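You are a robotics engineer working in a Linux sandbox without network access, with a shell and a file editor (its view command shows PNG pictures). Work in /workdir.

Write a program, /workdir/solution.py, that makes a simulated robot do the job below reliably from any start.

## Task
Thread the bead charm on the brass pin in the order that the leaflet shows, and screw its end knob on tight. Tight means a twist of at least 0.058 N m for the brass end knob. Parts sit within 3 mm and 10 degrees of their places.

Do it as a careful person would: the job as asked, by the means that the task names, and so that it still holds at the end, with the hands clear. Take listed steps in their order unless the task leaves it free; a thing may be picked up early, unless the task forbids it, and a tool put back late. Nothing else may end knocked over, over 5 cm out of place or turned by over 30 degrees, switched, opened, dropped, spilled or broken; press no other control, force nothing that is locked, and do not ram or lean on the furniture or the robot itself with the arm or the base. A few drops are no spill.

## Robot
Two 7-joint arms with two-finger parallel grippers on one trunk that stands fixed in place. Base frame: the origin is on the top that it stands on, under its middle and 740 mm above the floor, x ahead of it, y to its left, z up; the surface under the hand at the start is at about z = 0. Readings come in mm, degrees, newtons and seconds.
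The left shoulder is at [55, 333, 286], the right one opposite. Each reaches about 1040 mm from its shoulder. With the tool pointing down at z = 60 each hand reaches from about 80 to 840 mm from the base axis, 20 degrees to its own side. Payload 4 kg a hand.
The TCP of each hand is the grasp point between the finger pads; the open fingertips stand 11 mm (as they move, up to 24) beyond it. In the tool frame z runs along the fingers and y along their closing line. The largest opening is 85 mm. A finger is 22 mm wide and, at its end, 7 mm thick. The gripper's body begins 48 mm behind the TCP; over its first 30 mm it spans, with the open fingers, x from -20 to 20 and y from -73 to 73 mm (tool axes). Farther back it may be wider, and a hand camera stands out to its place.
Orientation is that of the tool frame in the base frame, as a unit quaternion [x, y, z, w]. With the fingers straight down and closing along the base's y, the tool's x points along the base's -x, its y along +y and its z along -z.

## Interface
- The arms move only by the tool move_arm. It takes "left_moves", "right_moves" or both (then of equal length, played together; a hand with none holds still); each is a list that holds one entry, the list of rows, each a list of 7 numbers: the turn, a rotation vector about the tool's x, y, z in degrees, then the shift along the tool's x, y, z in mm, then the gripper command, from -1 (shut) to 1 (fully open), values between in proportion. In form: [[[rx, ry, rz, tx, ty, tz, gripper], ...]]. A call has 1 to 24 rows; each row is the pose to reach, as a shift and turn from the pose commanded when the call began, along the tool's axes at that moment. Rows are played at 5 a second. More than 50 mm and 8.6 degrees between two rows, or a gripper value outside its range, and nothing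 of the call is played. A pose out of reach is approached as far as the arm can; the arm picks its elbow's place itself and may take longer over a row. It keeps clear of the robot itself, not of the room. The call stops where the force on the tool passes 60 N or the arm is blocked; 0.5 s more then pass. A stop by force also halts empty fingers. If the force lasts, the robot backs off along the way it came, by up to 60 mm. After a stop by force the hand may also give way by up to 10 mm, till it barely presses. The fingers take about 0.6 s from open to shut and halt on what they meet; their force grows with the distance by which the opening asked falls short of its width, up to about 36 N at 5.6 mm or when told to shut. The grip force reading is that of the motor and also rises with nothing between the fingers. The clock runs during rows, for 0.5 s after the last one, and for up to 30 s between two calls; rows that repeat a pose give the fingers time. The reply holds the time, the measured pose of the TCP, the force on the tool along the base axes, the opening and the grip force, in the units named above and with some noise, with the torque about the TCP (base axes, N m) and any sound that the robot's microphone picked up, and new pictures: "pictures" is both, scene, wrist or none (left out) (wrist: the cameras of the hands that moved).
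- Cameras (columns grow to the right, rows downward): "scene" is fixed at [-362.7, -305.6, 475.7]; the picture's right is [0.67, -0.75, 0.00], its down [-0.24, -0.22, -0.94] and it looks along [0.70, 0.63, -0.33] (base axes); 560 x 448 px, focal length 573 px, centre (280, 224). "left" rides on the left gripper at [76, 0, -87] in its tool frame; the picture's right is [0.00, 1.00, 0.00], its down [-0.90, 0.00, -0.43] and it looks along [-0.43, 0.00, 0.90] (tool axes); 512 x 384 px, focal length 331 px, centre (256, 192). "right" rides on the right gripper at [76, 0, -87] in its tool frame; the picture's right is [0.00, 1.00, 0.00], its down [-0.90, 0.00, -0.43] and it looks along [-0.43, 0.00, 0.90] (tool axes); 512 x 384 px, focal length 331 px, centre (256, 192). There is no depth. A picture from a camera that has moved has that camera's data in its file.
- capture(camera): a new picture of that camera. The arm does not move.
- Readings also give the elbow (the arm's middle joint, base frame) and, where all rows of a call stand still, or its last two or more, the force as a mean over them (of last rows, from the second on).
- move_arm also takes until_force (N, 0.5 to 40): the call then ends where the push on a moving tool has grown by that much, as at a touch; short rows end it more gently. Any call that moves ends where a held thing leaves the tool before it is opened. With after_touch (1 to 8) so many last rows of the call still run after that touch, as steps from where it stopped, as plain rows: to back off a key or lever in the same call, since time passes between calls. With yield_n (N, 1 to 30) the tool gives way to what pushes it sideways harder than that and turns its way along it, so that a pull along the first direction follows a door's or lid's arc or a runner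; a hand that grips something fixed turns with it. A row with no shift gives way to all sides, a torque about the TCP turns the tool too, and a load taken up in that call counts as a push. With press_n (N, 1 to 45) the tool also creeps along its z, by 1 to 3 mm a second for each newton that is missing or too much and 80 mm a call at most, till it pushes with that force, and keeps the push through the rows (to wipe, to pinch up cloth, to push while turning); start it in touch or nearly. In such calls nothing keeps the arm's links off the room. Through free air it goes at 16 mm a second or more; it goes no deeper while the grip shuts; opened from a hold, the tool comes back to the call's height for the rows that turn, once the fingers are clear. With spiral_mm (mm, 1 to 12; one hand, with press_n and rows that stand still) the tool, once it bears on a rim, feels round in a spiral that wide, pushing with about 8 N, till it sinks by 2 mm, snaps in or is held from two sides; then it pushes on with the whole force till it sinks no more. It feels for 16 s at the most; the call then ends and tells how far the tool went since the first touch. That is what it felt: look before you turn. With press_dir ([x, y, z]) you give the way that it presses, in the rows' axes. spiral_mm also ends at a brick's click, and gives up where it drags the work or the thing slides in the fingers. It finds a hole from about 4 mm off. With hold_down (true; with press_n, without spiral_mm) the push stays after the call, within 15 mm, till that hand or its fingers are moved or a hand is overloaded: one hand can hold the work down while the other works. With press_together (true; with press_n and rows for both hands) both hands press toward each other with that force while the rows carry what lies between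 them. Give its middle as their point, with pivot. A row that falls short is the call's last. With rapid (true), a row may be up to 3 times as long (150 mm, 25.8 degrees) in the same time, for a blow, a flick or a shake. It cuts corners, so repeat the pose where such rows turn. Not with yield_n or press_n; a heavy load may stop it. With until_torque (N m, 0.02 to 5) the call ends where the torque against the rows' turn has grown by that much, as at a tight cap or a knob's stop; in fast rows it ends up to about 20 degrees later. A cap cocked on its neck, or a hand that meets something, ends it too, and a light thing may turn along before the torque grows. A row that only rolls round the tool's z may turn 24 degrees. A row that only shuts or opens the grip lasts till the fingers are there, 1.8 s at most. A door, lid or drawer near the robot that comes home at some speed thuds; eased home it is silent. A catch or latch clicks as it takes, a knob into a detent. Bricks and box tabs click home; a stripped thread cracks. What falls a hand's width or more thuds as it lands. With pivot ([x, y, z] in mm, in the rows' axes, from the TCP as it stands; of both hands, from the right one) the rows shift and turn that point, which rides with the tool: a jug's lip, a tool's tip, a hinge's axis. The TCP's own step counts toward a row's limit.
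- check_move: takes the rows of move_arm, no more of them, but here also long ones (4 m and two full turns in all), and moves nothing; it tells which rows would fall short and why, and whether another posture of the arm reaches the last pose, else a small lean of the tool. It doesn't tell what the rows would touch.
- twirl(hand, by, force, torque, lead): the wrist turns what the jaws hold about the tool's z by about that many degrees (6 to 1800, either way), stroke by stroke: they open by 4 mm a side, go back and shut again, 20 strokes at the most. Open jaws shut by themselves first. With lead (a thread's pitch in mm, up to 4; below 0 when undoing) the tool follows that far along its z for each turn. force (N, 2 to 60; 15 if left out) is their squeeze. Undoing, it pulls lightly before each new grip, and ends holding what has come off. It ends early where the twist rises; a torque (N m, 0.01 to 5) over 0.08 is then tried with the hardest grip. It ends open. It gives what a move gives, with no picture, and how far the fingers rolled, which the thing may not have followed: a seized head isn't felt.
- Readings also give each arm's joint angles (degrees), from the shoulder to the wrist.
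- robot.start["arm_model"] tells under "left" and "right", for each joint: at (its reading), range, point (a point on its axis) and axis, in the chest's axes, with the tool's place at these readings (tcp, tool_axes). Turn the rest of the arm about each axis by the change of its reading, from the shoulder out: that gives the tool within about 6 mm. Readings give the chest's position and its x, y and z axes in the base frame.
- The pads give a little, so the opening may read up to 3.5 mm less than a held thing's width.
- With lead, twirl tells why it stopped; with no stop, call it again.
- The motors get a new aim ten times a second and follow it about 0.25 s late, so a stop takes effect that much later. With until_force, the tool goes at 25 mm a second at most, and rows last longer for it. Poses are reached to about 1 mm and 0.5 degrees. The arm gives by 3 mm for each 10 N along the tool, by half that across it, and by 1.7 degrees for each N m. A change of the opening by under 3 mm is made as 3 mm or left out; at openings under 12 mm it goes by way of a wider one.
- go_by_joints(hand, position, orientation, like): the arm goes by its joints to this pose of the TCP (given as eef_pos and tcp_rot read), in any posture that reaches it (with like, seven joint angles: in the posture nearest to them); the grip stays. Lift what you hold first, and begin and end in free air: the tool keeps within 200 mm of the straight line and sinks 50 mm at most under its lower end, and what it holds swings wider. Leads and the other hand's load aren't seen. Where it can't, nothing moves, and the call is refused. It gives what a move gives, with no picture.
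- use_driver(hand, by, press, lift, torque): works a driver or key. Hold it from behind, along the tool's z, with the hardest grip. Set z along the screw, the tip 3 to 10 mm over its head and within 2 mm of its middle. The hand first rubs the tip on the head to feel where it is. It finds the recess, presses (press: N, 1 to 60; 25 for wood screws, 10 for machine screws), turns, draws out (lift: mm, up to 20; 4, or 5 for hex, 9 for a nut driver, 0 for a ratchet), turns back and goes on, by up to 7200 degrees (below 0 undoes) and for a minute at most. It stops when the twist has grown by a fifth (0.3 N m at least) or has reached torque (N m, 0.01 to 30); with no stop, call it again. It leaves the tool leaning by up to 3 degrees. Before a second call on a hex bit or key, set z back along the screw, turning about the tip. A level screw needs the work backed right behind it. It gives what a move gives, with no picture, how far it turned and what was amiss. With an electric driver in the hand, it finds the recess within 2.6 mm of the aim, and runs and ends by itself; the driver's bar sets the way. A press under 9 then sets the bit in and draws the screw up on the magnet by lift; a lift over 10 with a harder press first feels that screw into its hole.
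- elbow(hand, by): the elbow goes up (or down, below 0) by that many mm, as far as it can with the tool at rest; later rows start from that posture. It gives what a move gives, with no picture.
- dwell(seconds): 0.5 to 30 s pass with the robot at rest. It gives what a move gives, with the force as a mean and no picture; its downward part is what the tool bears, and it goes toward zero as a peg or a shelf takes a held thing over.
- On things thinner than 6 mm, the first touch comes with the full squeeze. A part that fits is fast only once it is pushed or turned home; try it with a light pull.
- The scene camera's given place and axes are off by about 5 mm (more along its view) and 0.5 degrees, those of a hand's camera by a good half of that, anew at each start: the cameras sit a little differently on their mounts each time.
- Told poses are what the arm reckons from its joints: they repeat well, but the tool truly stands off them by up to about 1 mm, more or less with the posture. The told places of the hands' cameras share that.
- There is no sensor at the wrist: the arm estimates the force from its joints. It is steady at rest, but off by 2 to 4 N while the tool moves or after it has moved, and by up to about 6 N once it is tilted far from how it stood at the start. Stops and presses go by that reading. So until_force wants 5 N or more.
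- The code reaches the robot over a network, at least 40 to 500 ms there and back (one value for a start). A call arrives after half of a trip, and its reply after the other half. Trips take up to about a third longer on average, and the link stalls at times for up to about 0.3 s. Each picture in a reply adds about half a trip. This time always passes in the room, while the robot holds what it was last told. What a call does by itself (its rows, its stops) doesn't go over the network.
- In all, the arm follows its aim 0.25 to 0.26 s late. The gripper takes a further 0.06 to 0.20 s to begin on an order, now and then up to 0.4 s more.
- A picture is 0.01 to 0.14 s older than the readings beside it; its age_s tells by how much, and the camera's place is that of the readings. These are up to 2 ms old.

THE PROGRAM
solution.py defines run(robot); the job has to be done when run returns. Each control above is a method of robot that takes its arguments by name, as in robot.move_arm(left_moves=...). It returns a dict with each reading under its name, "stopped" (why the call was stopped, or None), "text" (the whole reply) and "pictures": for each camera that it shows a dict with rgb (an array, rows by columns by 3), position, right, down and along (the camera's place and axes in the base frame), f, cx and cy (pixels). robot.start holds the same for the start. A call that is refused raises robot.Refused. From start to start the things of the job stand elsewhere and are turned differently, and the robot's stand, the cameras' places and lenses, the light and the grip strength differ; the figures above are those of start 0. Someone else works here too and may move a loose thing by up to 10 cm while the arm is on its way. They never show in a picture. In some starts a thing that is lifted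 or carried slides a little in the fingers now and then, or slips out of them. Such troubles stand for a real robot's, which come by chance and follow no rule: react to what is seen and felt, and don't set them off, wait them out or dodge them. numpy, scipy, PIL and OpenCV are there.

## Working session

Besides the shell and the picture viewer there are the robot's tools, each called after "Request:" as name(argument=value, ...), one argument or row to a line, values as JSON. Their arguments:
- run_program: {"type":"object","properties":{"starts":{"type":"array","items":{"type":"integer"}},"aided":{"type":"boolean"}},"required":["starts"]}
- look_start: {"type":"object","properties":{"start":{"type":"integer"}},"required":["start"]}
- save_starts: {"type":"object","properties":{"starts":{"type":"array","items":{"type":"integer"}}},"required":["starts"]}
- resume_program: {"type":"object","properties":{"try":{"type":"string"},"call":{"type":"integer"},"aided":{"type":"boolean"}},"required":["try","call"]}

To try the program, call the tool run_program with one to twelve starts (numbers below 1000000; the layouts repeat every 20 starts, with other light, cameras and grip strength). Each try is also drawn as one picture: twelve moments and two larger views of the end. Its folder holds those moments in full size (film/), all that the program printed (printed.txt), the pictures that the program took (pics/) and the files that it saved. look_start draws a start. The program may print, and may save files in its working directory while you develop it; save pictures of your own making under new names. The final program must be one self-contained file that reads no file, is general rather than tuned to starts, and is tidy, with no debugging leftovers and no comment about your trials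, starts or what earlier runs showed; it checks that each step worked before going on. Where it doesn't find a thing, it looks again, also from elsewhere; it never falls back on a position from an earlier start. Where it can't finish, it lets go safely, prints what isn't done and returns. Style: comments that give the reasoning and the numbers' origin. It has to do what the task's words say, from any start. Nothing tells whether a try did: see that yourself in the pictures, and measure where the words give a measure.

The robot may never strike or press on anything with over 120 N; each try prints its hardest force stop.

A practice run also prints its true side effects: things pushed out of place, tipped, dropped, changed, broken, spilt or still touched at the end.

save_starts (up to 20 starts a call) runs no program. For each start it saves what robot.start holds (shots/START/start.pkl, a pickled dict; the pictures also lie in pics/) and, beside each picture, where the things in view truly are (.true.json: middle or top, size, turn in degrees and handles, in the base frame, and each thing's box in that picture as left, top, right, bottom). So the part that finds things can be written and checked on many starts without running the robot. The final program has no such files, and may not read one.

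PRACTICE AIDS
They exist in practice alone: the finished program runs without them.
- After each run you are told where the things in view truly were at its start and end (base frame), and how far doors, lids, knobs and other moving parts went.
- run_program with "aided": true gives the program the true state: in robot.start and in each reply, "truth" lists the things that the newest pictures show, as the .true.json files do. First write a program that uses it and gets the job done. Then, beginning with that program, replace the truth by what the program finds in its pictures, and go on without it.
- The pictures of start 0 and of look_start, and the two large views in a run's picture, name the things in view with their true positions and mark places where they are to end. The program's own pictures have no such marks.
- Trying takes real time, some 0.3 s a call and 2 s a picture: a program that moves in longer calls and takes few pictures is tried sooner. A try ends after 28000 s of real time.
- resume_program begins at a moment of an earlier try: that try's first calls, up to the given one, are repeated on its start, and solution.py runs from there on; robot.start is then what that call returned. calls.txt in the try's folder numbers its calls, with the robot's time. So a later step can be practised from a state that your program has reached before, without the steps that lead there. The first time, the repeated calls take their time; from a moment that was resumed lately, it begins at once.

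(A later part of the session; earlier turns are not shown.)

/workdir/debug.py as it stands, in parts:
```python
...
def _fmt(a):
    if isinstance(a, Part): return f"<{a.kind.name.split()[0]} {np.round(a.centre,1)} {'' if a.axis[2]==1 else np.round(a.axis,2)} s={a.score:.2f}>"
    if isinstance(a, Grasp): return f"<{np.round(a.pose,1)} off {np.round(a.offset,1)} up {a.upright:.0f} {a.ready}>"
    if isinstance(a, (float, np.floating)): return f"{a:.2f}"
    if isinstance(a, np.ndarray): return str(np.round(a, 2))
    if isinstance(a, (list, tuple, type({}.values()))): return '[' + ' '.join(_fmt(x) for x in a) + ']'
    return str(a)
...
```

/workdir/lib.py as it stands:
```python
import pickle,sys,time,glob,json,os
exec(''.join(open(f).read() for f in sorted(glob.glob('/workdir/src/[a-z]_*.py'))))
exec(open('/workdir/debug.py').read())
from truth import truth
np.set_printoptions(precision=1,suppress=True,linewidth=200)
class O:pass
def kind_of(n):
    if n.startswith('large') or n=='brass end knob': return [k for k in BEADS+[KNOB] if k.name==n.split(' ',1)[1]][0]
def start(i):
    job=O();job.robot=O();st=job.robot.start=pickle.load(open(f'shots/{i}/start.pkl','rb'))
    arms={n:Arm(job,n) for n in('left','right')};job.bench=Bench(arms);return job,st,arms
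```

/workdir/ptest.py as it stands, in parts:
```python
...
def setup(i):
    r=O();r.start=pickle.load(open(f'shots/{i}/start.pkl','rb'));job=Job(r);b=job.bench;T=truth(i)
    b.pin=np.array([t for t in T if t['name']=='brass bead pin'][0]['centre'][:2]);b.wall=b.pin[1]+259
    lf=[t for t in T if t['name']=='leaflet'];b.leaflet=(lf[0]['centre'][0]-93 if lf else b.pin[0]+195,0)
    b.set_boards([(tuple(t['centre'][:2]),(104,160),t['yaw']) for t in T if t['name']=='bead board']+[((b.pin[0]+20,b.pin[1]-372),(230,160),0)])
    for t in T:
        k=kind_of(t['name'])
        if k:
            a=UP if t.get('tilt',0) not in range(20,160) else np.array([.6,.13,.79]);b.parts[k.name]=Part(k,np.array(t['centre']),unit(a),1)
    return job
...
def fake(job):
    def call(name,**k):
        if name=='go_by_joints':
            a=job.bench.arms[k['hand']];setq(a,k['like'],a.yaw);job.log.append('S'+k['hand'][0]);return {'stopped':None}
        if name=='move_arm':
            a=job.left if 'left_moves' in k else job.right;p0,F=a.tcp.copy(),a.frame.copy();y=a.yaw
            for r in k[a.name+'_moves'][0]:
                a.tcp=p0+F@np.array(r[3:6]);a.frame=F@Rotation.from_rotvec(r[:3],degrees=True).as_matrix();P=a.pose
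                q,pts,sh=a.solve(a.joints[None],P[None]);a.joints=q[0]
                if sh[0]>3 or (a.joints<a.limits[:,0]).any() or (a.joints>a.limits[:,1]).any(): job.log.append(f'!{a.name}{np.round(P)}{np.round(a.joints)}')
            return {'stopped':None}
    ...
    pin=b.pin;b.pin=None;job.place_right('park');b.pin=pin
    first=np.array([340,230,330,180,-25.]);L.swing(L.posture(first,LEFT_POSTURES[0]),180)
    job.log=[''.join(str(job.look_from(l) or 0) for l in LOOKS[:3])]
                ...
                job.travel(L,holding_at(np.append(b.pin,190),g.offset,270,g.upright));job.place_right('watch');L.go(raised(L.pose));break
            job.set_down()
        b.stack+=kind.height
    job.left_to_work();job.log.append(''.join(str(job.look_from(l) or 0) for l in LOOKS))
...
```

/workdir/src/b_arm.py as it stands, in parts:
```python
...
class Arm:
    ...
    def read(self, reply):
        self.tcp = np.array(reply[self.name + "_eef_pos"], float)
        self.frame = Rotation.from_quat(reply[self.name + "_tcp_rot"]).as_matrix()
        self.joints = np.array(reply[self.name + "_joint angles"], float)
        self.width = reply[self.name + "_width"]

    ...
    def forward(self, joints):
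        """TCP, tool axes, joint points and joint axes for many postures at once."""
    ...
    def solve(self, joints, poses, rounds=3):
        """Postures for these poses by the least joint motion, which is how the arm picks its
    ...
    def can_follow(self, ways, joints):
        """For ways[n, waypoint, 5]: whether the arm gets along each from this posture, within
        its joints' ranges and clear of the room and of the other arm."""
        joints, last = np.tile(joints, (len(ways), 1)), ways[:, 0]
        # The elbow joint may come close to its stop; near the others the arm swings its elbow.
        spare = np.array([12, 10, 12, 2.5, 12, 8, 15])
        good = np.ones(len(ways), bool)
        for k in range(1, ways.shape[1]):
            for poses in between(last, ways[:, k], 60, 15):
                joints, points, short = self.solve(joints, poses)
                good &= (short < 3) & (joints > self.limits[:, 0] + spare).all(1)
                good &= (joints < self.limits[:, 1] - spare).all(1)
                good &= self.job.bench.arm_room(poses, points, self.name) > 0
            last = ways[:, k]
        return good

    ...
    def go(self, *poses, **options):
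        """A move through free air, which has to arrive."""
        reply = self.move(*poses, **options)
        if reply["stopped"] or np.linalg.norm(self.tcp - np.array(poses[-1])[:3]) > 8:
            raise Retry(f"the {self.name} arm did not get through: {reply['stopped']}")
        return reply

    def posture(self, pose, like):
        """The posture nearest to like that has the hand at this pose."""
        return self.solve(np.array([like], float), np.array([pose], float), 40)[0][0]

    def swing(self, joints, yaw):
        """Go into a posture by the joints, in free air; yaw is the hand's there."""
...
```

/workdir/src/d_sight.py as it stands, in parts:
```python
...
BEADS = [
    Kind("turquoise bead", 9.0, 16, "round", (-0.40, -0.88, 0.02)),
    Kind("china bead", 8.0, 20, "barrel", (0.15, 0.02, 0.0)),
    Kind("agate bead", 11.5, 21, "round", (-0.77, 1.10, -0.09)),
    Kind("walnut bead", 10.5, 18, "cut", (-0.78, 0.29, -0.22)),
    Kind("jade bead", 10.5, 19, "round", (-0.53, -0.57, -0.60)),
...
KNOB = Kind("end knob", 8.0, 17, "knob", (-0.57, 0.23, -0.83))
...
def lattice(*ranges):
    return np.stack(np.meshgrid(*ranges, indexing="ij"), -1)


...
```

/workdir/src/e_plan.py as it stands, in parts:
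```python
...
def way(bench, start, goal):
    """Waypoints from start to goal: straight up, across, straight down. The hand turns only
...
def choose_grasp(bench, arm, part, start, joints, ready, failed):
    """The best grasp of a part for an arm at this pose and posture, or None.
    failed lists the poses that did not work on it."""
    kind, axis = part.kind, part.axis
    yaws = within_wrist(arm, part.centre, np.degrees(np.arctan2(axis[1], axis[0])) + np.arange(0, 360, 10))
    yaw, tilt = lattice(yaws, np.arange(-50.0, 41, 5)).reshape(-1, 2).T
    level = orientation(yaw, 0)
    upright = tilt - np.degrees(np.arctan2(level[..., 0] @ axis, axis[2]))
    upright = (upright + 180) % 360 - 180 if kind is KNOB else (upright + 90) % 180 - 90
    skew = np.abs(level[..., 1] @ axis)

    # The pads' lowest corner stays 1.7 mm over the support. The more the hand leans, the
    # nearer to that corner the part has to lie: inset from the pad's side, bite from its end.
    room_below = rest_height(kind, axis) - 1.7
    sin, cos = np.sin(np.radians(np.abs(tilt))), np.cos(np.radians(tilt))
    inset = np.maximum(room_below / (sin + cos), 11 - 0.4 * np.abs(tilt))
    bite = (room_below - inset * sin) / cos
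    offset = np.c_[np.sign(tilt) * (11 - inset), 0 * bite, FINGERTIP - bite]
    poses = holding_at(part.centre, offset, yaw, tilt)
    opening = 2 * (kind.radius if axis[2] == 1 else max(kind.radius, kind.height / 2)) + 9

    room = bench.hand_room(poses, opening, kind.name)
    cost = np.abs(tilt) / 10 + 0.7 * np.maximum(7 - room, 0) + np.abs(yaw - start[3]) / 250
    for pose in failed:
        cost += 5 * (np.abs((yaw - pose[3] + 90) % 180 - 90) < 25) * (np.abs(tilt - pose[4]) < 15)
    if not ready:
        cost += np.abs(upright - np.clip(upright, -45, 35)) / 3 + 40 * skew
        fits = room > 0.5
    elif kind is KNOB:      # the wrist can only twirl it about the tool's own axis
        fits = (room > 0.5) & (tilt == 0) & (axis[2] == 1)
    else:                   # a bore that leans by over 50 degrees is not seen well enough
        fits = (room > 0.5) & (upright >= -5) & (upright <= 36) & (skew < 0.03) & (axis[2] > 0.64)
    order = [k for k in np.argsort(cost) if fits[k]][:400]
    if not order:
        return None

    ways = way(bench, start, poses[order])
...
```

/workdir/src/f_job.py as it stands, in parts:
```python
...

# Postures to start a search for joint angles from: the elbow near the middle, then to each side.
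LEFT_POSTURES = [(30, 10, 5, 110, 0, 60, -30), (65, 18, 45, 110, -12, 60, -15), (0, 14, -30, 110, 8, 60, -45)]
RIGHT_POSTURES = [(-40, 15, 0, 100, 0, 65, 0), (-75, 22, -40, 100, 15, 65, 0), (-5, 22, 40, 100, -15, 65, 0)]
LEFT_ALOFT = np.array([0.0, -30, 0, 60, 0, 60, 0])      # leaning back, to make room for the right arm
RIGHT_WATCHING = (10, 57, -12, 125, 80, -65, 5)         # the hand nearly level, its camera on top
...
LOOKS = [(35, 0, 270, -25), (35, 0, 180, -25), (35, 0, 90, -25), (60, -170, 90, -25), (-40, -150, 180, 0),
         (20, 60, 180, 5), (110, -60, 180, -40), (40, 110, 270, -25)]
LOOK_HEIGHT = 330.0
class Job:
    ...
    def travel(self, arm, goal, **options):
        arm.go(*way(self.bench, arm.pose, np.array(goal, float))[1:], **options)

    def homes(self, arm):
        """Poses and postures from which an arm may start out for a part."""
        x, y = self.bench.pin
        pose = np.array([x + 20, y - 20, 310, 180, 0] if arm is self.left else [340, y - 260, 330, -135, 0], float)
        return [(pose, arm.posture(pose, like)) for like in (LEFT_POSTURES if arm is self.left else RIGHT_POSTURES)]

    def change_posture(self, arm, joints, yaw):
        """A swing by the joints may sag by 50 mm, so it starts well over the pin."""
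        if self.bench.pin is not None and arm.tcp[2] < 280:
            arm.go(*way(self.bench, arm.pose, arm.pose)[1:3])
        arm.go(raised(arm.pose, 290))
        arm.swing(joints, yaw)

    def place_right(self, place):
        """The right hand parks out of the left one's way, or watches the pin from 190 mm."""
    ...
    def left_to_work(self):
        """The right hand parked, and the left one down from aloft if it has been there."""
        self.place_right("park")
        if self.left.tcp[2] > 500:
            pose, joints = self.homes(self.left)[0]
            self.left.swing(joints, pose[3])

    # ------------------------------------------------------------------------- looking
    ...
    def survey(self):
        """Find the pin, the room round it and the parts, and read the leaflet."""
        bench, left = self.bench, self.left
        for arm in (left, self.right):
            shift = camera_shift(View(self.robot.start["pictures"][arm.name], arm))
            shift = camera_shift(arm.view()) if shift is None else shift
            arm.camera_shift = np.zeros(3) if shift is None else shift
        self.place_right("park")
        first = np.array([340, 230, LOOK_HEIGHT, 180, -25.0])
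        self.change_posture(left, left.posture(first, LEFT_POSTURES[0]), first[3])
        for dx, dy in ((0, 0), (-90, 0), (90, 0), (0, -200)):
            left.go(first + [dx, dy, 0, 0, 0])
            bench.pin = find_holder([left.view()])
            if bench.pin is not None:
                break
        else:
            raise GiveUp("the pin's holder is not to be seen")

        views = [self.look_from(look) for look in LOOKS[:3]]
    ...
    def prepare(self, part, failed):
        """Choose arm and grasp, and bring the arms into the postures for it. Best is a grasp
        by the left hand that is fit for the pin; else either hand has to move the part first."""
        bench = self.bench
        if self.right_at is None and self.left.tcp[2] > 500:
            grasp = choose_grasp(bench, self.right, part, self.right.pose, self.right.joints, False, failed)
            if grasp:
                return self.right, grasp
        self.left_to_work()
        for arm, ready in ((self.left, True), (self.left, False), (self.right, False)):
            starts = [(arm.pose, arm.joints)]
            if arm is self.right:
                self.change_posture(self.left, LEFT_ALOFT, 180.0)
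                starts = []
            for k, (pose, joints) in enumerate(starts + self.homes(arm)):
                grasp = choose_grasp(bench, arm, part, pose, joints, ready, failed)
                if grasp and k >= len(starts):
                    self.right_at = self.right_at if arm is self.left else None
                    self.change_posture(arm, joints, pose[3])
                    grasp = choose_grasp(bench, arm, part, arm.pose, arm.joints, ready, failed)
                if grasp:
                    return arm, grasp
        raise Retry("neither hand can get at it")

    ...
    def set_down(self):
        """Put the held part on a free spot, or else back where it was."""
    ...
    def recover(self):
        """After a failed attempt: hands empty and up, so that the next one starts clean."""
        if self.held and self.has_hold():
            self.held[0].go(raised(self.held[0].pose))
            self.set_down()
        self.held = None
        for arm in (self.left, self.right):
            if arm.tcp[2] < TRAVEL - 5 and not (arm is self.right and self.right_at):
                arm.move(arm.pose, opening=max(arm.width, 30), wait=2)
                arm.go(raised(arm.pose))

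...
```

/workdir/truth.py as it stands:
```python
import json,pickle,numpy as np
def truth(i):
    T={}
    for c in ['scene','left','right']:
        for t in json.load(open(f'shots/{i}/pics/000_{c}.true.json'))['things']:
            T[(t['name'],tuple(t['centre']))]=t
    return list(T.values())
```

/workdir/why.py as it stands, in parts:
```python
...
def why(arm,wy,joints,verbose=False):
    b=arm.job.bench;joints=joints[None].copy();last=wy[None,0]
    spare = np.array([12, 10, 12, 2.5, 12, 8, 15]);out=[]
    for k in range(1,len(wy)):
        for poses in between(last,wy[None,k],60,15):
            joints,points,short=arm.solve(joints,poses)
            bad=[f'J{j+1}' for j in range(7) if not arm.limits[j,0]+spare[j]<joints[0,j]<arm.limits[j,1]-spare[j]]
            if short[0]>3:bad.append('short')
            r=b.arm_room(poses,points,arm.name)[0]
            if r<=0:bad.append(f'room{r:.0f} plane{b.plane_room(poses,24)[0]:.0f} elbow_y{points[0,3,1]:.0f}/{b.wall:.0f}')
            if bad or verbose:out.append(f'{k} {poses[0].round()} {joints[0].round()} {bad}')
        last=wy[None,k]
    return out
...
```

```bash
cd /workdir && cat > why2.py <<'EOF'
from why import *
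import ptest, collections
i=int(sys.argv[1]);name=[k.name for k in BEADS+[KNOB] if k.name.startswith(sys.argv[2])][0]
job=setup(i);b=job.bench;fake(job);L=job.left
pin=b.pin;b.pin=None;job.place_right('park');b.pin=pin
for k in BEADS[:7]+[KNOB]:
    if k.name==name:break
    b.stack+=k.height;b.parts.pop(k.name)
import lib
def spy(arm,ways,joints):
    print(' candidates',len(ways))
    for w in ways[:: max(1,len(ways)//4)][:4]: print('   ',w[5].round(),why(arm,w,joints)[:1])
    return orig(arm,ways,joints)
orig=lib.first_open;lib.first_open=spy
for arm,ready in((L,True),(L,False)):
    for pose,q in job.homes(arm)[:int(sys.argv[3])]:
        print(arm.name,ready,q.round());print(lib._fmt(choose_grasp(b,arm,b.parts[name],pose,q,ready,[])))
EOF
python3 why2.py 1 obs 1; python3 why2.py 5 jade 1;python3 why2.py 5 end 1; python3 why2.py 11 chi 1;  python3 why2.py 2 tur 1
```

```text
left True [ 28.   0.   5. 106.  -0.  74. -22.]
 candidates 10
    [300. 297.  27. 290.  10.] ["5 [300. 297.  77. 290.  10.] [  3.  19.   9. 146. -44.  18. -61.] ['J4']"]
    [300. 296.  28. 290.  15.] ["5 [300. 296. 126. 290.  15.] [  8.   9.  23. 143. -36.  32. -65.] ['J4']"]
    [300. 298.  28. 290.  20.] ["5 [300. 298. 126. 290.  20.] [  5.  11.  27. 144. -46.  36. -48.] ['J4']"]
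    [300. 296.  28. 280.  15.] ["5 [300. 296.  77. 280.  15.] [  1.  21.  16. 145. -53.  26. -36.] ['J4']"]
None
left False [ 28.   0.   5. 106.  -0.  74. -22.]
 candidates 10
    [300. 297.  27. 290.  10.] ["5 [300. 297.  77. 290.  10.] [  3.  19.   9. 146. -44.  18. -61.] ['J4']"]
    [300. 296.  28. 290.  15.] ["5 [300. 296. 126. 290.  15.] [  8.   9.  23. 143. -36.  32. -65.] ['J4']"]
    [300. 298.  28. 290.  20.] ["5 [300. 298. 126. 290.  20.] [  5.  11.  27. 144. -46.  36. -48.] ['J4']"]
    [300. 296.  28. 280.  15.] ["5 [300. 296.  77. 280.  15.] [  1.  21.  16. 145. -53.  26. -36.] ['J4']"]
None
left True [ 12.  -3.  18. 109.   1.  74.   6.]
 candidates 2
    [229. 617.  29.  90.  30.] ["5 [229. 617. 127.  90.  30.] [  7.  21.  59. 146.  88.   2.  48.] ['J4']"]
    [229. 616.  28.  90.  35.] ["5 [229. 616. 176.  90.  35.] [ -2.   7.  35. 145.  74.  25.  58.] ['J4']"]
None
left False [ 12.  -3.  18. 109.   1.  74.   6.]
 candidates 9
    [229. 617.  29.  90.  30.] ["5 [229. 617. 127.  90.  30.] [  7.  21.  59. 146.  88.   2.  48.] ['J4']"]
    [229. 613.  27. 270. -45.] ["4 [251. 558. 225. 270. -45.] [ -24.    3.  -22.  144.   64.   54. -137.] ['J4']"]
    [229. 611.  26. 270. -50.] ["4 [250. 557. 225. 270. -50.] [ -26.    8.  -31.  146.   68.   61. -149.] ['J4']"]
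    [231. 613.  27. 280. -45.] ["5 [231. 613. 176. 280. -45.] [ -26.   16.  -10.  144.   79.   49. -153.] ['J4']"]
None
left True [ 12.  -3.  18. 109.   1.  74.   6.]
None
left False [ 12.  -3.  18. 109.   1.  74.   6.]
None
left True [ 33.   3.   3. 103.  -0.  74. -30.]
None
left False [ 33.   3.   3. 103.  -0.  74. -30.]
None
left True [ 28.   0.   5. 106.   0.  74. -22.]
 candidates 11
    [270. 243.  28.  10.  35.] ["3 [270. 243. 225.  10.  35.] [ 49. -15. -17. 147.  42.  47.  75.] ['J4']"]
    [275. 244.  28.   0.  20.] ["5 [275. 244. 176.   0.  20.] [ 39. -10.   1. 148.  26.  28. 120.] ['J4']"]
    [270. 242.  28.  20.  35.] ["3 [270. 242. 225.  20.  35.] [ 49.  -9. -20. 144.  42.  53.  63.] ['J4']"]
    [272. 243.  28.  20.  30.] ["5 [272. 243. 176.  20.  30.] [ 44.  -2. -19. 148.  48.  41.  57.] ['J4']"]
None
left False [ 28.   0.   5. 106.   0.  74. -22.]
 candidates 26
    [268. 243.  27. 190. -40.] ["3 [268. 243. 225. 190. -40.] [  15.  -20.  -47.  149.   40.   38. -102.] ['J4']"]
    [269. 241.  27. 200. -40.] ["3 [269. 241. 225. 200. -40.] [  20.   -9.  -52.  145.   44.   51. -123.] ['J4', 'short']"]
    [275. 244.  28. -10.  20.] ["3 [275. 244. 225. -10.  20.] [ 44. -19.   9. 141.  17.  41. 143.] ['room-3 plane165 elbow_y430/492']"]
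    [271. 241.  28. 210. -35.] ["5 [271. 241. 176. 210. -35.] [  32.    8.  -43.  145.   52.   53. -147.] ['J4']"]
None
```

```bash
cd /workdir && sed -i 's/b.wall=b.pin\[1\]+259/b.wall=b.pin[1]+264/' ptest.py && cat > why3.py <<'EOF'
from why import *
for seed in [(65,18,45,110,-12,60,-15),(100,22,75,115,-10,60,-15),(-70,-25,-90,115,-10,60,-15),(-40,-25,-70,115,-10,60,-15),(120,25,95,115,-10,60,-15)]:
  for i in (0,4,1,16,8,6,5):
    job=setup(i);b=job.bench;fake(job);L=job.left;L.view=lambda:1
    pin=b.pin;b.pin=None;job.place_right('park');b.pin=pin
    first=np.array([340,230,330,180,-25.]);L.swing(L.posture(first,seed),180)
    q=L.joints;e=L.forward(q[None])[2][0,3];s=''
    for look in LOOKS:
        pose = np.array([*(b.pin + look[:2]), LOOK_HEIGHT, *look[2:]])
        w=why(L,way(b,L.pose,pose),L.joints)
        if w:s+=' '+w[0].split("['")[1][:7]
        else:s+=' ok';job.travel(L,pose)
    print(i,pin,q.round(),e.round(),s)
EOF
python3 why3.py
```

```text
0 [320. 183.] [ 79. -22.  29. 122.  33.  64. -62.] [ 37. 484. 677.]  room-10 room-10 room-10 room-10 room-10 room-10 room-10 room-10
4 [270. 183.] [ 79. -22.  29. 122.  33.  64. -62.] [ 37. 484. 677.]  room-10 room-10 room-10 room-10 room-10 room-10 room-10 room-10
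1 [320. 233.] [ 79. -22.  29. 122.  33.  64. -62.] [ 37. 485. 676.]  room-53 room-53 room-53 room-53 room-53 room-53 room-53 room-53
16 [270. 233.] [ 79. -22.  29. 122.  33.  64. -62.] [ 37. 484. 677.]  room-52 room-52 room-52 room-52 room-52 room-52 room-52 room-52
8 [320. 283.] [ 79. -22.  29. 122.  33.  64. -62.] [ 37. 484. 677.]  room-2  room-2  room-2  room-2  room-2  room-2  room-2  room-2 
6 [270. 283.] [ 79. -22.  29. 122.  33.  64. -62.] [ 37. 485. 676.]  room-3  room-3  room-3  room-3  room-3  room-3  room-3  room-3 
5 [320. 383.] [ 79. -22.  29. 122.  33.  64. -62.] [ 37. 484. 677.]  ok room-3  room-3  room-32 ok ok ok ok
0 [320. 183.] [152.  26. 150. 122. -14.  56.   2.] [-101.  226.  661.]  ok ok J1'] J1'] ok ok room-10 room-10
4 [270. 183.] [152.  26. 149. 122. -14.  56.   2.] [-101.  227.  661.]  ok ok J1'] J1'] ok ok ok ok
1 [320. 233.] [152.  27. 150. 122. -14.  56.   2.] [-101.  226.  661.]  ok ok J1', 'J J1'] ok room-26 ok ok
16 [270. 233.] [152.  27. 150. 122. -14.  56.   2.] [-101.  226.  661.]  ok ok J1', 'J J1'] ok ok ok ok
8 [320. 283.] [152.  27. 150. 122. -14.  56.   2.] [-101.  226.  661.]  ok ok J3'] J3'] ok ok ok ok
6 [270. 283.] [152.  27. 150. 122. -14.  56.   2.] [-101.  226.  661.]  ok J3'] J1', 'J J1'] ok ok ok ok
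5 [320. 383.] [152.  27. 149. 122. -14.  56.   2.] [-101.  227.  661.]  ok J3'] J3'] J3'] ok ok ok ok
0 [320. 183.] [-28. -24. -36. 121. -13.  55.  -4.] [-99. 252. 668.]  ok ok ok ok ok ok ok ok
4 [270. 183.] [-28. -24. -36. 121. -13.  55.  -4.] [-99. 252. 668.]  ok ok ok ok ok ok ok ok
1 [320. 233.] [-28. -24. -36. 121. -13.  55.  -4.] [-99. 252. 668.]  ok ok ok ok ok ok ok ok
16 [270. 233.] [-28. -24. -36. 121. -13.  55.  -4.] [-99. 252. 668.]  ok ok ok ok ok ok ok ok
8 [320. 283.] [-28. -24. -36. 121. -13.  55.  -4.] [-99. 252. 668.]  ok ok ok ok ok ok ok ok
6 [270. 283.] [-28. -24. -36. 121. -13.  55.  -4.] [-99. 252. 667.]  ok ok ok ok ok ok ok ok
5 [320. 383.] [-28. -24. -36. 121. -13.  55.  -4.] [-99. 253. 668.]  ok ok ok ok ok ok ok ok
0 [320. 183.] [-25. -24. -35. 121. -11.  54.  -6.] [-98. 263. 670.]  ok ok ok ok ok ok ok ok
4 [270. 183.] [-25. -24. -35. 121. -11.  54.  -6.] [-98. 263. 670.]  ok ok ok ok ok ok ok ok
1 [320. 233.] [-25. -24. -35. 121. -11.  54.  -6.] [-98. 263. 670.]  ok ok ok ok ok ok ok ok
16 [270. 233.] [-25. -24. -35. 121. -11.  54.  -6.] [-98. 263. 670.]  ok ok ok ok ok ok ok ok
8 [320. 283.] [-25. -24. -35. 121. -11.  54.  -6.] [-98. 263. 670.]  ok ok ok ok ok ok ok ok
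6 [270. 283.] [-25. -24. -35. 121. -11.  54.  -6.] [-98. 263. 670.]  ok ok ok ok ok ok ok ok
5 [320. 383.] [-25. -24. -35. 121. -11.  54.  -6.] [-98. 263. 670.]  ok ok ok ok ok ok ok ok
0 [320. 183.] [156.  25. 151. 122. -12.  55.  -0.] [-100.  238.  664.]  ok ok J1'] J1'] ok ok room-13 room-8 
4 [270. 183.] [156.  25. 151. 122. -12.  55.  -0.] [-100.  238.  664.]  ok ok J1'] J1'] ok ok ok ok
1 [320. 233.] [156.  26. 151. 122. -12.  55.  -0.] [-101.  238.  664.]  ok ok J1'] J1'] ok ok ok ok
16 [270. 233.] [156.  26. 151. 122. -12.  55.  -0.] [-101.  238.  664.]  ok J1'] J1'] J1'] ok ok ok ok
8 [320. 283.] [156.  26. 151. 122. -12.  55.  -0.] [-101.  238.  664.]  ok ok J1', 'J J1', 'J ok ok ok ok
6 [270. 283.] [156.  26. 151. 122. -12.  55.  -0.] [-101.  238.  664.]  ok J1', 'J J3'] J1'] ok ok ok ok
5 [320. 383.] [156.  26. 151. 122. -12.  55.  -0.] [-100.  238.  664.]  ok J3'] J3'] J3'] ok ok ok ok
```

```bash
cd /workdir && cat > seeds.py <<'EOF'
from ptest import *
job=setup(0);L=job.left;R=job.right
def sweep(arm,pose,seed):
    q=arm.posture(pose,seed);out=[]
    for sg in (1,-1):
        p=q.copy();last=None
        for n in range(60):
            tcp,fr,pts,ax=arm.forward(p[None]);J=np.concatenate([np.cross(ax,tcp[:,None]-pts)/300,ax],2)[0].T
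            nv=np.linalg.svd(J)[2][-1]
            if last is None: nv*=sg
            elif nv@last<0:nv=-nv
            last=nv
            if n%4==0:out.append((sg*n,p.round().astype(int).tolist(),pts[0,3].round()))
            p=arm.solve((p+nv*4)[None],np.array([pose],float),3)[0][0]
    for o in sorted(out,key=lambda o:o[0]):print(o)
sweep(L,[340,230,310,180,0],(30,5,5,110,0,60,-30));print()
sweep(R,[340,-60,330,-135,0],(-40,15,0,100,0,65,0))
EOF
python3 seeds.py
```

```text
(-56, [-37, 51, -119, 105, 44, 101, -84], array([310., 536., 554.]))
(-52, [-42, 44, -113, 105, 40, 94, -75], array([264., 534., 593.]))
(-48, [-47, 36, -108, 105, 35, 88, -66], array([217., 519., 628.]))
(-44, [-52, 29, -102, 105, 28, 83, -57], array([173., 494., 657.]))
(-40, [-56, 21, -97, 105, 22, 79, -47], array([133., 459., 680.]))
(-36, [-59, 14, -92, 105, 14, 76, -37], array([100., 418., 696.]))
(-32, [-59, 7, -84, 105, 7, 74, -27], array([ 74., 375., 704.]))
(-28, [-52, 3, -73, 105, 3, 74, -22], array([ 62., 349., 706.]))
(-24, [-41, 2, -61, 105, 1, 74, -20], array([ 59., 341., 707.]))
(-20, [-30, 1, -50, 106, 1, 74, -20], array([ 58., 337., 707.]))
(-16, [-19, 0, -38, 106, 0, 74, -19], array([ 57., 336., 707.]))
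(-12, [-8, 0, -27, 106, 0, 74, -19], array([ 57., 336., 707.]))
(-8, [4, 0, -16, 106, 0, 74, -19], array([ 57., 336., 707.]))
(-4, [15, -1, -4, 107, 0, 74, -19], array([ 57., 336., 707.]))
(0, [26, -1, 7, 107, 0, 74, -19], array([ 58., 337., 707.]))
(0, [26, -1, 7, 107, 0, 74, -19], array([ 58., 337., 707.]))
(4, [38, -1, 18, 107, 0, 74, -20], array([ 58., 339., 707.]))
(8, [49, -2, 29, 108, 1, 74, -20], array([ 59., 341., 707.]))
(12, [61, -2, 40, 108, 1, 74, -21], array([ 60., 344., 706.]))
(16, [72, -3, 51, 108, 2, 74, -22], array([ 62., 349., 706.]))
(20, [84, -4, 62, 108, 4, 74, -24], array([ 66., 357., 706.]))
(24, [96, -7, 71, 108, 7, 74, -27], array([ 74., 375., 704.]))
(28, [106, -13, 75, 108, 13, 75, -35], array([ 94., 409., 698.]))
(32, [114, -20, 75, 108, 19, 78, -44], array([125., 450., 684.]))
(36, [120, -27, 72, 108, 26, 82, -54], array([163., 486., 663.]))
(40, [126, -35, 69, 108, 32, 87, -64], array([206., 514., 635.]))
(44, [132, -42, 64, 108, 37, 93, -73], array([252., 531., 601.]))
(48, [138, -50, 59, 108, 42, 100, -82], array([300., 537., 563.]))
(52, [144, -56, 54, 108, 45, 107, -90], array([345., 529., 522.]))
(56, [150, -63, 48, 108, 47, 115, -99], array([387., 509., 482.]))

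(-56, [40, 84, -171, 90, 58, 170, -117], array([390., -73., 329.]))
(-52, [37, 84, -167, 90, 66, 165, -105], array([406., -95., 334.]))
(-48, [31, 82, -160, 89, 70, 158, -95], array([ 425., -129.,  345.]))
(-44, [25, 80, -151, 89, 70, 150, -87], array([ 442., -172.,  364.]))
(-40, [18, 76, -143, 89, 69, 141, -80], array([ 452., -217.,  391.]))
(-36, [12, 71, -135, 89, 66, 132, -73], array([ 452., -260.,  424.]))
(-32, [7, 66, -126, 89, 62, 123, -67], array([ 441., -299.,  462.]))
(-28, [2, 60, -118, 89, 57, 115, -61], array([ 422., -331.,  502.]))
(-24, [-2, 53, -110, 88, 52, 107, -54], array([ 393., -354.,  542.]))
(-20, [-5, 46, -102, 88, 46, 100, -48], array([ 358., -368.,  580.]))
(-16, [-7, 39, -94, 88, 39, 94, -40], array([ 319., -373.,  615.]))
(-12, [-7, 33, -85, 88, 33, 89, -33], array([ 279., -369.,  643.]))
(-8, [-5, 27, -75, 88, 26, 85, -25], array([ 241., -357.,  665.]))
(-4, [-1, 21, -64, 88, 19, 82, -19], array([ 208., -343.,  680.]))
(0, [5, 18, -52, 89, 14, 81, -13], array([ 182., -327.,  689.]))
(0, [5, 18, -52, 89, 14, 81, -13], array([ 182., -327.,  689.]))
(4, [13, 15, -40, 89, 10, 80, -9], array([ 162., -314.,  694.]))
(8, [22, 13, -28, 89, 6, 79, -5], array([ 147., -302.,  696.]))
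(12, [31, 12, -16, 89, 3, 79, -2], array([ 135., -291.,  698.]))
(16, [41, 11, -4, 90, 1, 79, 0], array([ 125., -281.,  699.]))
(20, [51, 11, 8, 90, -2, 79, 3], array([ 115., -272.,  699.]))
(24, [60, 11, 21, 90, -4, 79, 6], array([ 106., -261.,  698.]))
(28, [70, 12, 33, 91, -6, 80, 8], array([  96., -250.,  697.]))
(32, [79, 13, 45, 91, -9, 80, 12], array([  85., -236.,  695.]))
(36, [88, 15, 57, 91, -13, 81, 16], array([  73., -218.,  691.]))
(40, [95, 18, 69, 91, -17, 82, 21], array([  58., -193.,  684.]))
(44, [99, 23, 80, 92, -23, 85, 28], array([  43., -159.,  670.]))
(48, [101, 29, 90, 92, -29, 89, 35], array([  31., -120.,  649.]))
(52, [100, 36, 99, 92, -36, 94, 43], array([ 27., -77., 621.]))
(56, [98, 44, 107, 92, -42, 101, 50], array([ 31., -37., 586.]))
```

```bash
cd /workdir && cat simik.py | head -40; ls runs runs/005*; head -c 1500 runs/005*/calls.txt; python3 -c "
from lib import *
np.set_printoptions(precision=2)
for i in range(4):
    job,st,arms=start(i)
    for a in arms.values():
        t,f,p,ax=a.forward(a.joints[None]);print(t[0]-a.tcp, np.linalg.norm(np.diff(p[0],axis=0),axis=1), a.at-a.joints)
    print(st['arm_model']['left']['point'][:3],st['arm_model']['left']['axis'][:3])
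"
```

```text
from explib import *
import pickle,re,sys
np.set_printoptions(precision=1,suppress=True,linewidth=200)
s=pickle.load(open('shots/9/start.pkl','rb'));c=np.array(s['chest position'])
for run in sys.argv[1:]:
 for hand in('left','right'):
  m=s['arm_model'][hand];prev=None
  for l in open(run+'/printed.txt'):
    if l.startswith('jump '+hand):prev=None
    if not l.startswith(hand+' t'):continue
    q=np.array(eval(re.search(r'J (\[.*?\])',l).group(1)))
    if prev is not None and 'stop None' in l:
        p0,R0,_,_=fk(m,c,prev);p1,R1,pts,_=fk(m,c,q);w=Rot.from_matrix(R1@R0.T).as_rotvec();qq=prev
        if np.linalg.norm(p1-p0)>60 or np.linalg.norm(w)>.3:
          for t in np.linspace(0,1,21)[1:]: qq=ik(m,c,p0+(p1-p0)*t,Rot.from_rotvec(w*t).as_matrix()@R0,qq)
          print(hand,prev,'->',q,'model',qq,'elbow err',fk(m,c,qq)[2][3]-pts[3])
    prev=q
runs:
002_start0
003_start9
004_start9
005_start9
006_start9
007_start9
008_start9
009_start9
010_start9
011_start9
012_start9

runs/005_start9:
calls.txt
film
film.png
pics
printed.txt
solution.py
1 3.2 s move_arm
[0.22 0.16 0.33] [128.41 210.52 210.52 208.52 105.94 167.5 ] [-0.03 -0.03 -0.03  0.04 -0.01  0.01  0.05]
[ 0.45 -0.58 -0.35] [128.41 210.48 210.48 208.51 105.91 167.4 ] [ 0.03 -0.04 -0.03  0.02 -0.03 -0.04 -0.05]
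[[60.0, 330.0, -128.3], [55.3, 332.6, 0.0], [-0.5, 243.1, 182.2]] [[0.0, 0.0, -1.0], [-0.8791, 0.4766, 0.0], [-0.2385, -0.4399, 0.8658]]
[-0.27  0.18 -0.27] [128.41 210.52 210.44 208.54 105.97 167.4 ] [ 0.02  0.01  0.01 -0.03 -0.05 -0.01 -0.02]
[0.3  0.27 0.27] [128.41 210.49 210.43 208.51 105.93 167.4 ] [ 0.01  0.03  0.01  0.04 -0.02  0.05  0.03]
[[60.0, 330.0, -128.3], [54.9, 331.8, 0.0], [11.1, 230.2, 179.1]] [[0.0, 0.0, -1.0], [-0.9396, 0.3424, 0.0], [-0.1798, -0.4935, 0.8509]]
[ 0.5  -0.08  0.19] [128.41 210.51 210.49 208.57 105.92 167.5 ] [-0.05 -0.04 -0.03  0.01  0.03  0.04 -0.01]
[ 0.41 -0.6  -0.04] [128.41 210.51 210.44 208.49 105.9  167.4 ] [ 0.02  0.02 -0.01  0.   -0.05 -0.01 -0.03]
[[60.0, 330.0, -128.3], [54.9, 331.7, 0.0], [12.6, 223.9, 175.8]] [[0.0, 0.0, -1.0], [-0.9497, 0.3132, 0.0], [-0.1721, -0.5219, 0.8354]]
[-0.15 -0.04 -0.21] [128.41 210.52 210.41 208.6  105.93 167.4 ] [ 0.   -0.01  0.   -0.02 -0.04  0.    0.  ]
[ 0.25  0.14 -0.26] [128.41 210.49 210.5  208.55 106.   167.4 ] [ 0.   -0.03 -0.01  0.    0.01  0.04  0.01]
[[60.0, 330.0, -128.3], [64.4, 333.0, 0.0], [142.8, 229.8, 165.9]] [[0.0, 0.0, -1.0], [0.8252, 0.5649, 0.0], [0.3477, -0.5079, 0.7882]]
```

```bash
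cd /workdir && python3 - <<'EOF'
import re
def sub(f,a,b,n=1):
    s=open(f).read();assert s.count(a)>=1,(f,a);open(f,'w').write(s.replace(a,b) if n==0 else s.replace(a,b,n))
sub('src/b_arm.py','[12, 10, 12, 2.5, 12, 8, 15]','[12, 10, 12, 1, 12, 8, 15]')
f='src/f_job.py'
s=open(f).read()
a=s.index('# Postures to start a search');b=s.index('LEFT_ALOFT')
s=s[:a]+'''# At home the upper arm stands upright and the hand hangs 300 mm from it. The first joint is
# then free, and sets the side to which the elbow will lean as the arm reaches out.
HOMES = {"left": [np.array([j, 0, j - 20, 107, 0, 73, -20.0]) for j in (60, 20, -30, 100, -70)],
         "right": [np.array([j, 0, j - 45, 107, 0, 73, 0.0]) for j in (60, 20, 100)]}
HOME_YAW = {"left": 180.0, "right": -135.0}
'''+s[b:]
a=s.index('    def homes(self');b=s.index('    def change_posture')
s=s[:a]+s[b:]
s=s.replace('''            pose, joints = self.homes(self.left)[0]
            self.left.swing(joints, pose[3])
''','''            self.left.swing(HOMES["left"][0], HOME_YAW["left"])
''')
s=s.replace('''        self.change_posture(left, left.posture(first, LEFT_POSTURES[0]), first[3])
''','''        # For high looks the upper arm leans back; from this home that is away from the wall.
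        self.change_posture(left, HOMES["left"][-1], HOME_YAW["left"])
''')
s=s.replace('''            for k, (pose, joints) in enumerate(starts + self.homes(arm)):
''','''            homes = [(np.array([*arm.forward(joints[None])[0][0], HOME_YAW[arm.name], 0]), joints)
                     for joints in HOMES[arm.name]]
            for k, (pose, joints) in enumerate(starts + homes):
''')
s=s.replace('''                    self.set_down()
                    continue
''','''                    self.set_down()
                    self.left_to_work()
                    continue
''')
open(f,'w').write(s)
f='src/e_plan.py'
sub(f,'''    yaw, tilt = lattice(yaws, np.arange(-50.0, 41, 5)).reshape(-1, 2).T
    level''','''    # A part that is only to be moved may also be taken off the pads' middle.
    yaw, tilt, slide = lattice(yaws, np.arange(-50.0, 41, 5), [0] if ready else [0, 5]).reshape(-1, 3).T
    level''')
sub(f,"11 - 0.4 * np.abs(tilt))\n","11 - 0.4 * np.abs(tilt)) + slide\n")
sub(f,'''        cost += np.abs(upright - np.clip(upright, -45, 35)) / 3 + 40 * skew
        fits = room > 0.5
''','''        cost += np.abs(upright - np.clip(upright, -45, 35)) / 3 + 40 * skew + slide / 2
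        fits = (room > 0.5) & (bite > 2)
''')
sub('ptest.py',"L.swing(L.posture(first,LEFT_POSTURES[0]),180)","L.swing(HOMES['left'][-1],180);L.go(first)")
sub('ptest.py',"            job.set_down()\n","            job.set_down();job.left_to_work()\n")
sub('ptest.py',"job.log.append('S'+k['hand'][0])","job.log.append('S'+k['hand'][0]+str(round(k['like'][0])))")
EOF
(python3 ptest.py 0 1 2 3 4 5 6 7 8 9 > /tmp/p1.txt 2>&1 &) ; python3 ptest.py 10 11 12 13 14 15 16 17 18 19 > /tmp/p2.txt 2>&1; sleep 25; cat /tmp/p1.txt /tmp/p2.txt
```

```text
  [0] release [207.7 -45.6  28.4 190.   40. ]
0 000 | tur Sl60 l5/r9 | chi l20/r9 | aga l0/r9 | wal !left[320. 183. 290. 270.   0.][ 112.   -5.   79.  111.    6.   70. -125.] Sl20 l40/r1* l0/r9 | jad l10/r8 | amb l20/r9 | obs l20/r9 | end l0/r9 10001111 17s
1 000 | tur Sl60 l0/r7 | chi l20/r9 | aga l0/r9 | wal l10/r7 | jad l0/r9 | amb l25/r9 | obs l25/r2 | end l0/r9 11110000 8s
  [0] release [ 422.3  303.    28.4 -180.   -40. ]
2 000 | tur Sl0 Sr60 r-40/r6* Sr-10 Sl60 l0/r9 | chi l0/r9 | aga l0/r9 | wal Sl60 l0/r9 | jad l0/r9 !left[314. 371. 187. 290.  -0.][  75.   -2.   85.  131.    3.   48. -102.] !left[314. 371. 150. 290.  -0.][ 45.  17.  69. 135. -26.  43. -68.] | amb l0/r9 | obs l10/r5 | end l0/r9 10000111 15s
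  [0] release [399.9 373.4  29.  280.  -15. ]
3 000 | tur Sl60 l0/r8 | chi l0/r9 | aga l0/r9 | wal Sl60 l20/r9 | jad l0/r9 | amb l30/r7 | obs l0/r9 | end l-15/r9* l0/r9 10001111 9s
  [0] release [355.4 -52.5  27.5 230.  -11.5]
4 000 | tur Sl60 l0/r8 | chi l0/r9 | aga Sl-70 l25/r4 | wal l0/r9 | jad l15/r1* l0/r9 | amb l20/r1 | obs l0/r8 | end l0/r9 11111111 10s
  [0] release [370.  199.5  29.3 270.   20. ]
5 100 | tur l5/r9 | chi Sl60 l15/r8 | aga l-5/r6 | wal l20/r9 | jad l35/r2 | amb l25/r9 | obs l0/r9 | end l20/r1* l0/r9 10001111 9s
6 000 | tur Sl60 l35/r1 | chi l35/r2 | aga l30/r9 | wal l30/r9 | jad l0/r8 | amb l0/r9 | obs Sl60 l30/r2 | end l0/r9 10001011 6s
7 000 | tur Sl60 l0/r7 | chi l0/r9 | aga l25/r9 | wal l20/r7 | jad l0/r9 | amb l0/r7 | obs l20/r6 | end l0/r9 11000111 5s
8 000 | tur Sl60 l0/r9 | chi l20/r5 | aga l0/r9 | wal l0/r9 | jad l0/r9 | amb l0/r9 | obs l25/r9 | end l0/r9 11001111 5s
9 000 | tur Sl60 l10/r5 | chi l0/r9 | aga l15/r7 | wal l0/r7 | jad l0/r9 | amb l0/r9 | obs l0/r8 | end l0/r9 10001100 5s
  [0] release [206.  -45.9  28.9 190.   35. ]
10 000 | tur Sl60 l0/r9 | chi l-5/r1 | aga l0/r9 | wal l0/r9 | jad l25/r9 | amb l0/r9 | obs l0/r9 | end l35/r4* l0/r9 10001100 8s
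11 000 | tur Sl60 l0/r9 | chi l30/r2 | aga l0/r7 | wal l0/r9 | jad l30/r9 | amb l0/r9 | obs l-5/r9 | end l0/r9 11001100 6s
  [0] release [199.8 -46.3  28.5 290.  -10. ]
12 000 | tur Sl60 l0/r8 | chi l0/r9 | aga l0/r9 | wal l0/r9 | jad l0/r9 | amb l0/r7 | obs l0/r9 | end l-10/r8* l0/r9 10001100 9s
13 000 | tur Sl60 l10/r9 | chi l0/r9 | aga l0/r9 | wal Sl20 l35/r9 | jad l-5/r5 | amb l0/r9 | obs l0/r7 | end l0/r9 11001111 8s
  [0] release [404.6 283.9  28.3 350.    2.4]
14 000 | tur Sl60 l0/r9 | chi l35/r5 | aga l0/r9 | wal l0/r8 | jad l-35/r3* l0/r9 | amb l0/r9 | obs l35/r5 | end l0/r8 10001111 7s
15 000 | tur Sl60 l0/r7 | chi l25/r9 | aga l20/r9 | wal l0/r9 | jad l0/r9 | amb l0/r9 | obs l15/r5 | end l0/r9 11000111 6s
16 000 | tur Sl60 l0/r9 | chi l0/r9 | aga l0/r9 | wal Sl-30 l25/r4 | jad l-5/r9 | amb l0/r9 !left[270. 233. 225. 270.  -0.][ -75.   12. -107.  126.   14.   57. -131.] | obs l-5/r9 | end l0/r5 10001000 7s
  [0] release [380.  202.3  28.5 270.   10. ]
17 100 | tur l15/r9 | chi l0/r9 | aga l0/r9 | wal l0/r8 | jad Sl60 l30/r9 | amb l0/r9 | obs l5/r9 | end l10/r9* l0/r9 10001111 10s
  [0] release [420.  293.7  28.5 270.  -10. ]
18 000 | tur Sl60 l25/r9 | chi l25/r9 | aga l0/r7 | wal l0/r9 | jad l0/r8 | amb l0/r9 | obs l20/r8 | end l-10/r9* l0/r9 11000111 9s
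  [0] release [419.3  83.1  28.5 170.   10. ]
19 000 | tur Sl60 l0/r9 | chi l0/r9 | aga l0/r9 | wal l25/r9 | jad l0/r9 | amb l10/r7 | obs l25/r9 | end l10/r6* l0/r9 11001111 9s
```

```bash
cd /workdir && cat > why3.py <<'EOF'
from why import *
for seed in [-70,-40,-100,-10]:
  for i in (0,4,1,8,5):
    job=setup(i);b=job.bench;fake(job);L=job.left;L.view=lambda:1
    pin=b.pin;b.pin=None;job.place_right('park');b.pin=pin
    first=np.array([340,230,330,180,-25.]);L.swing(np.array([seed,0,seed-20,107,0,73,-20.]),180);p=L.pose;L.go(first)
    q=L.joints;e=L.forward(q[None])[2][0,3];s=''
    for look in LOOKS:
        pose = np.array([*(b.pin + look[:2]), LOOK_HEIGHT, *look[2:]])
        w=why(L,way(b,L.pose,pose),L.joints)
        if w:s+=' '+w[0].split("['")[1][:7]
        else:s+=' ok';job.travel(L,pose)
    print(seed,p.round(),i,pin,q.round(),e.round(),s)
EOF
python3 why3.py
```

```text
-70 [327. 219. 305. 180.  -0.] 0 [320. 183.] [ -90.   23. -141.  121.   37.   65.  -63.] [ 42. 488. 676.]  room-10 room-10 room-10 room-10 room-10 room-10 room-10 room-10
-70 [327. 219. 305. 180.  -0.] 4 [270. 183.] [ -90.   23. -141.  121.   37.   65.  -63.] [ 42. 488. 676.]  room-10 room-10 room-10 room-10 room-10 room-10 room-10 room-10
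-70 [327. 219. 305. 180.  -0.] 1 [320. 233.] [ -90.   23. -141.  121.   37.   65.  -63.] [ 42. 489. 675.]  room-57 room-57 room-57 room-57 room-57 room-57 room-57 room-57
-70 [327. 219. 305. 180.   0.] 8 [320. 283.] [ -90.   23. -141.  121.   37.   65.  -63.] [ 42. 488. 676.]  room-6  room-6  room-6  room-6  room-6  room-6  room-6  room-6 
-70 [327. 219. 305. 180.  -0.] 5 [320. 383.] [ -90.   23. -141.  121.   37.   65.  -63.] [ 42. 488. 676.]  ok room-23 room-1  room-30 ok ok ok ok
-40 [330. 224. 305. 180.  -0.] 0 [320. 183.] [-36. -27. -39. 121. -18.  57.   4.] [-101.  220.  659.]  ok ok ok ok ok ok ok ok
-40 [330. 224. 305. 180.  -0.] 4 [270. 183.] [-36. -27. -39. 121. -18.  57.   4.] [-101.  220.  659.]  ok ok ok ok ok ok ok ok
-40 [331. 224. 305. 180.  -0.] 1 [320. 233.] [-36. -27. -39. 121. -18.  57.   4.] [-101.  220.  659.]  ok ok ok ok ok ok ok ok
-40 [331. 224. 305. 180.   0.] 8 [320. 283.] [-36. -27. -39. 121. -18.  57.   4.] [-101.  220.  659.]  ok ok ok ok ok ok ok ok
-40 [330. 224. 305. 180.   0.] 5 [320. 383.] [-36. -27. -39. 121. -18.  57.   4.] [-101.  220.  659.]  ok ok ok ok ok ok ok ok
-100 [326. 213. 305. 180.  -0.] 0 [320. 183.] [-100.   21. -146.  121.   33.   62.  -58.] [ 17. 469. 681.]  room-87 room-87 room-87 room-87 room-87 room-87 room-87 room-87
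-100 [326. 213. 305. 180.  -0.] 4 [270. 183.] [-100.   21. -146.  121.   33.   62.  -58.] [ 17. 469. 681.]  room-87 room-87 room-87 room-87 room-87 room-87 room-87 room-87
-100 [327. 213. 305. 180.  -0.] 1 [320. 233.] [-100.   21. -146.  121.   33.   62.  -58.] [ 17. 469. 681.]  room-37 room-37 room-37 room-37 room-37 room-37 room-37 room-37
-100 [327. 213. 305. 180.   0.] 8 [320. 283.] [-100.   21. -146.  121.   33.   62.  -58.] [ 18. 469. 681.]  ok room-15 room-36 room-20 ok ok ok J3']
-100 [326. 213. 305. 180.  -0.] 5 [320. 383.] [-100.   21. -146.  121.   33.   62.  -58.] [ 18. 469. 681.]  ok ok room-36 room-24 ok ok ok ok
-10 [336. 226. 305. 180.  -0.] 0 [320. 183.] [-10. -20. -28. 121.  -2.  53. -17.] [-87. 309. 680.]  ok ok ok ok ok ok ok ok
-10 [336. 227. 305. 180.  -0.] 4 [270. 183.] [-10. -20. -28. 121.  -2.  53. -17.] [-87. 309. 680.]  ok ok room-14 ok ok ok ok ok
-10 [336. 226. 305. 180.  -0.] 1 [320. 233.] [-10. -20. -28. 121.  -2.  53. -17.] [-87. 309. 679.]  ok ok ok ok ok ok ok ok
-10 [336. 226. 305. 180.  -0.] 8 [320. 283.] [-10. -20. -28. 121.  -2.  53. -17.] [-87. 309. 679.]  ok ok ok ok ok ok ok ok
-10 [336. 226. 305. 180.   0.] 5 [320. 383.] [-10. -20. -28. 121.  -2.  53. -17.] [-87. 309. 680.]  ok short'] short'] short'] ok room-5  room-15 ok
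```

```bash
cd /workdir && python3 - <<'EOF'
def sub(f,a,b,n=1):
    s=open(f).read();assert s.count(a)>=1,(f,a);open(f,'w').write(s.replace(a,b) if n==0 else s.replace(a,b,n))
sub('src/f_job.py','(60, 20, -30, 100, -70)','(10, 50, -30)')
sub('src/f_job.py','(60, 20, 100)','(60, 25, 90)')
sub('src/b_arm.py','''                good &= self.job.bench.arm_room''','''                # With the upper arm upright and its hinge crosswise, the elbow may dart to either side.
                good &= (np.abs(joints[:, 1]) > 10) | (np.abs(np.cos(np.radians(joints[:, 2]))) > 0.45)
                good &= self.job.bench.arm_room''')
sub('why.py',"            if short[0]>3","            if abs(joints[0,1])<10 and abs(np.cos(np.radians(joints[0,2])))<.45:bad.append('sing')\n            if short[0]>3")
sub('why.py','2.5, 12','1, 12')
EOF
(python3 ptest.py 0 1 2 3 4 5 6 7 8 9 > /tmp/p1.txt 2>&1 &) ; python3 ptest.py 10 11 12 13 14 15 16 17 18 19 > /tmp/p2.txt 2>&1; sleep 20; cat /tmp/p1.txt /tmp/p2.txt | grep -v release
```

```text
0 111 | tur l5/r9 | chi l20/r9 | aga l0/r9 | wal l40/r1* l0/r9 | jad l10/r8 | amb l20/r9 | obs l20/r9 | end l0/r9 11011111 11s
1 111 | tur l0/r9 | chi l20/r9 | aga l0/r9 | wal l-5/r7 | jad l0/r9 | amb l25/r9 | obs l25/r2 | end l0/r9 11001111 6s
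2 111 | tur Sl0 Sr60 r-40/r6* Sr-10 Sl10 l0/r9 | chi l0/r9 | aga l0/r9 | wal l0/r9 | jad l0/r9 | amb l0/r9 | obs l10/r5 | end l0/r9 11011111 13s
3 111 | tur l0/r9 | chi l0/r9 | aga l0/r9 | wal l20/r9 | jad l0/r9 | amb l30/r7 | obs l0/r9 | end l15/r9* l0/r9 11001111 9s
4 111 | tur l0/r9 | chi l0/r9 | aga l30/r7* l0/r9 | wal l0/r9 | jad l15/r1* l0/r9 | amb Sl10 l20/r1 | obs l0/r8 | end l0/r9 10001111 10s
5 111 | tur l5/r9 | chi l15/r8 | aga l-5/r4 | wal l15/r9 | jad l25/r1 | amb l25/r9 | obs l0/r9 | end l20/r1* l0/r9 11011111 7s
6 111 | tur l35/r1 | chi l25/r3 | aga l20/r9 | wal l15/r9 | jad l0/r8 | amb l0/r9 | obs l30/r2 | end l0/r9 11001111 4s
7 111 | tur l0/r9 | chi l0/r9 | aga l20/r7 | wal l20/r7 | jad l0/r9 | amb l0/r7 | obs l20/r6 | end l0/r9 10011111 5s
8 111 | tur l0/r9 | chi l15/r5 | aga l0/r9 | wal l0/r9 | jad l0/r9 | amb l0/r9 | obs Sl10 l20/r9 | end l0/r9 11010000 8s
9 111 | tur l10/r5 | chi l0/r9 | aga l15/r7 | wal l0/r7 | jad l0/r9 | amb l0/r9 | obs l0/r8 | end l0/r9 10011111 5s
10 111 | tur l0/r9 | chi l5/r4 | aga l0/r9 | wal l0/r9 | jad Sl10 l25/r9 | amb l0/r9 | obs l0/r9 | end l35/r4* l0/r9 10011111 8s
11 111 | tur l0/r9 | chi l30/r2 | aga l0/r7 | wal l0/r9 | jad l25/r9 | amb l0/r9 | obs l0/r9 | end l0/r9 10001111 5s
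12 111 | tur l0/r8 | chi l0/r9 | aga l0/r9 | wal l0/r9 | jad l0/r9 | amb l0/r9 | obs l0/r9 | end l-10/r7* l0/r9 10011111 8s
13 111 | tur l10/r9 | chi l0/r9 | aga l0/r9 | wal l35/r9 | jad l-5/r5 | amb l0/r9 | obs l0/r7 | end l0/r9 11111111 6s
14 111 | tur l0/r9 | chi l30/r5 | aga l0/r9 | wal l0/r8 | jad l30/r6* l0/r9 | amb l0/r9 | obs l35/r5 | end l0/r9 11011111 6s
15 111 | tur l0/r7 | chi l25/r9 | aga l20/r9 | wal l0/r9 | jad l0/r9 | amb l0/r9 | obs l15/r5 | end Sl10 l0/r9 10011111 7s
16 111 | tur l0/r9 | chi l0/r9 | aga l0/r9 | wal Sl-30 l25/r4 | jad l-5/r9 | amb Sl10 l0/r9 | obs l0/r9 | end l0/r7 11001111 9s
17 111 | tur l15/r9 | chi l0/r9 | aga l0/r9 | wal l0/r8 | jad l30/r9 | amb l0/r9 | obs l5/r9 | end l5/r9* l0/r9 11001011 8s
18 111 | tur l20/r9 | chi l20/r8 | aga l0/r7 | wal l0/r9 | jad l5/r7 | amb l0/r9 | obs Sl10 l20/r8 | end l5/r9* l0/r9 11001111 8s
19 111 | tur l0/r9 | chi l0/r9 | aga l0/r9 | wal l20/r9 | jad l0/r9 | amb l10/r7 | obs l25/r9 | end l10/r6* l0/r9 10001111 8s
```

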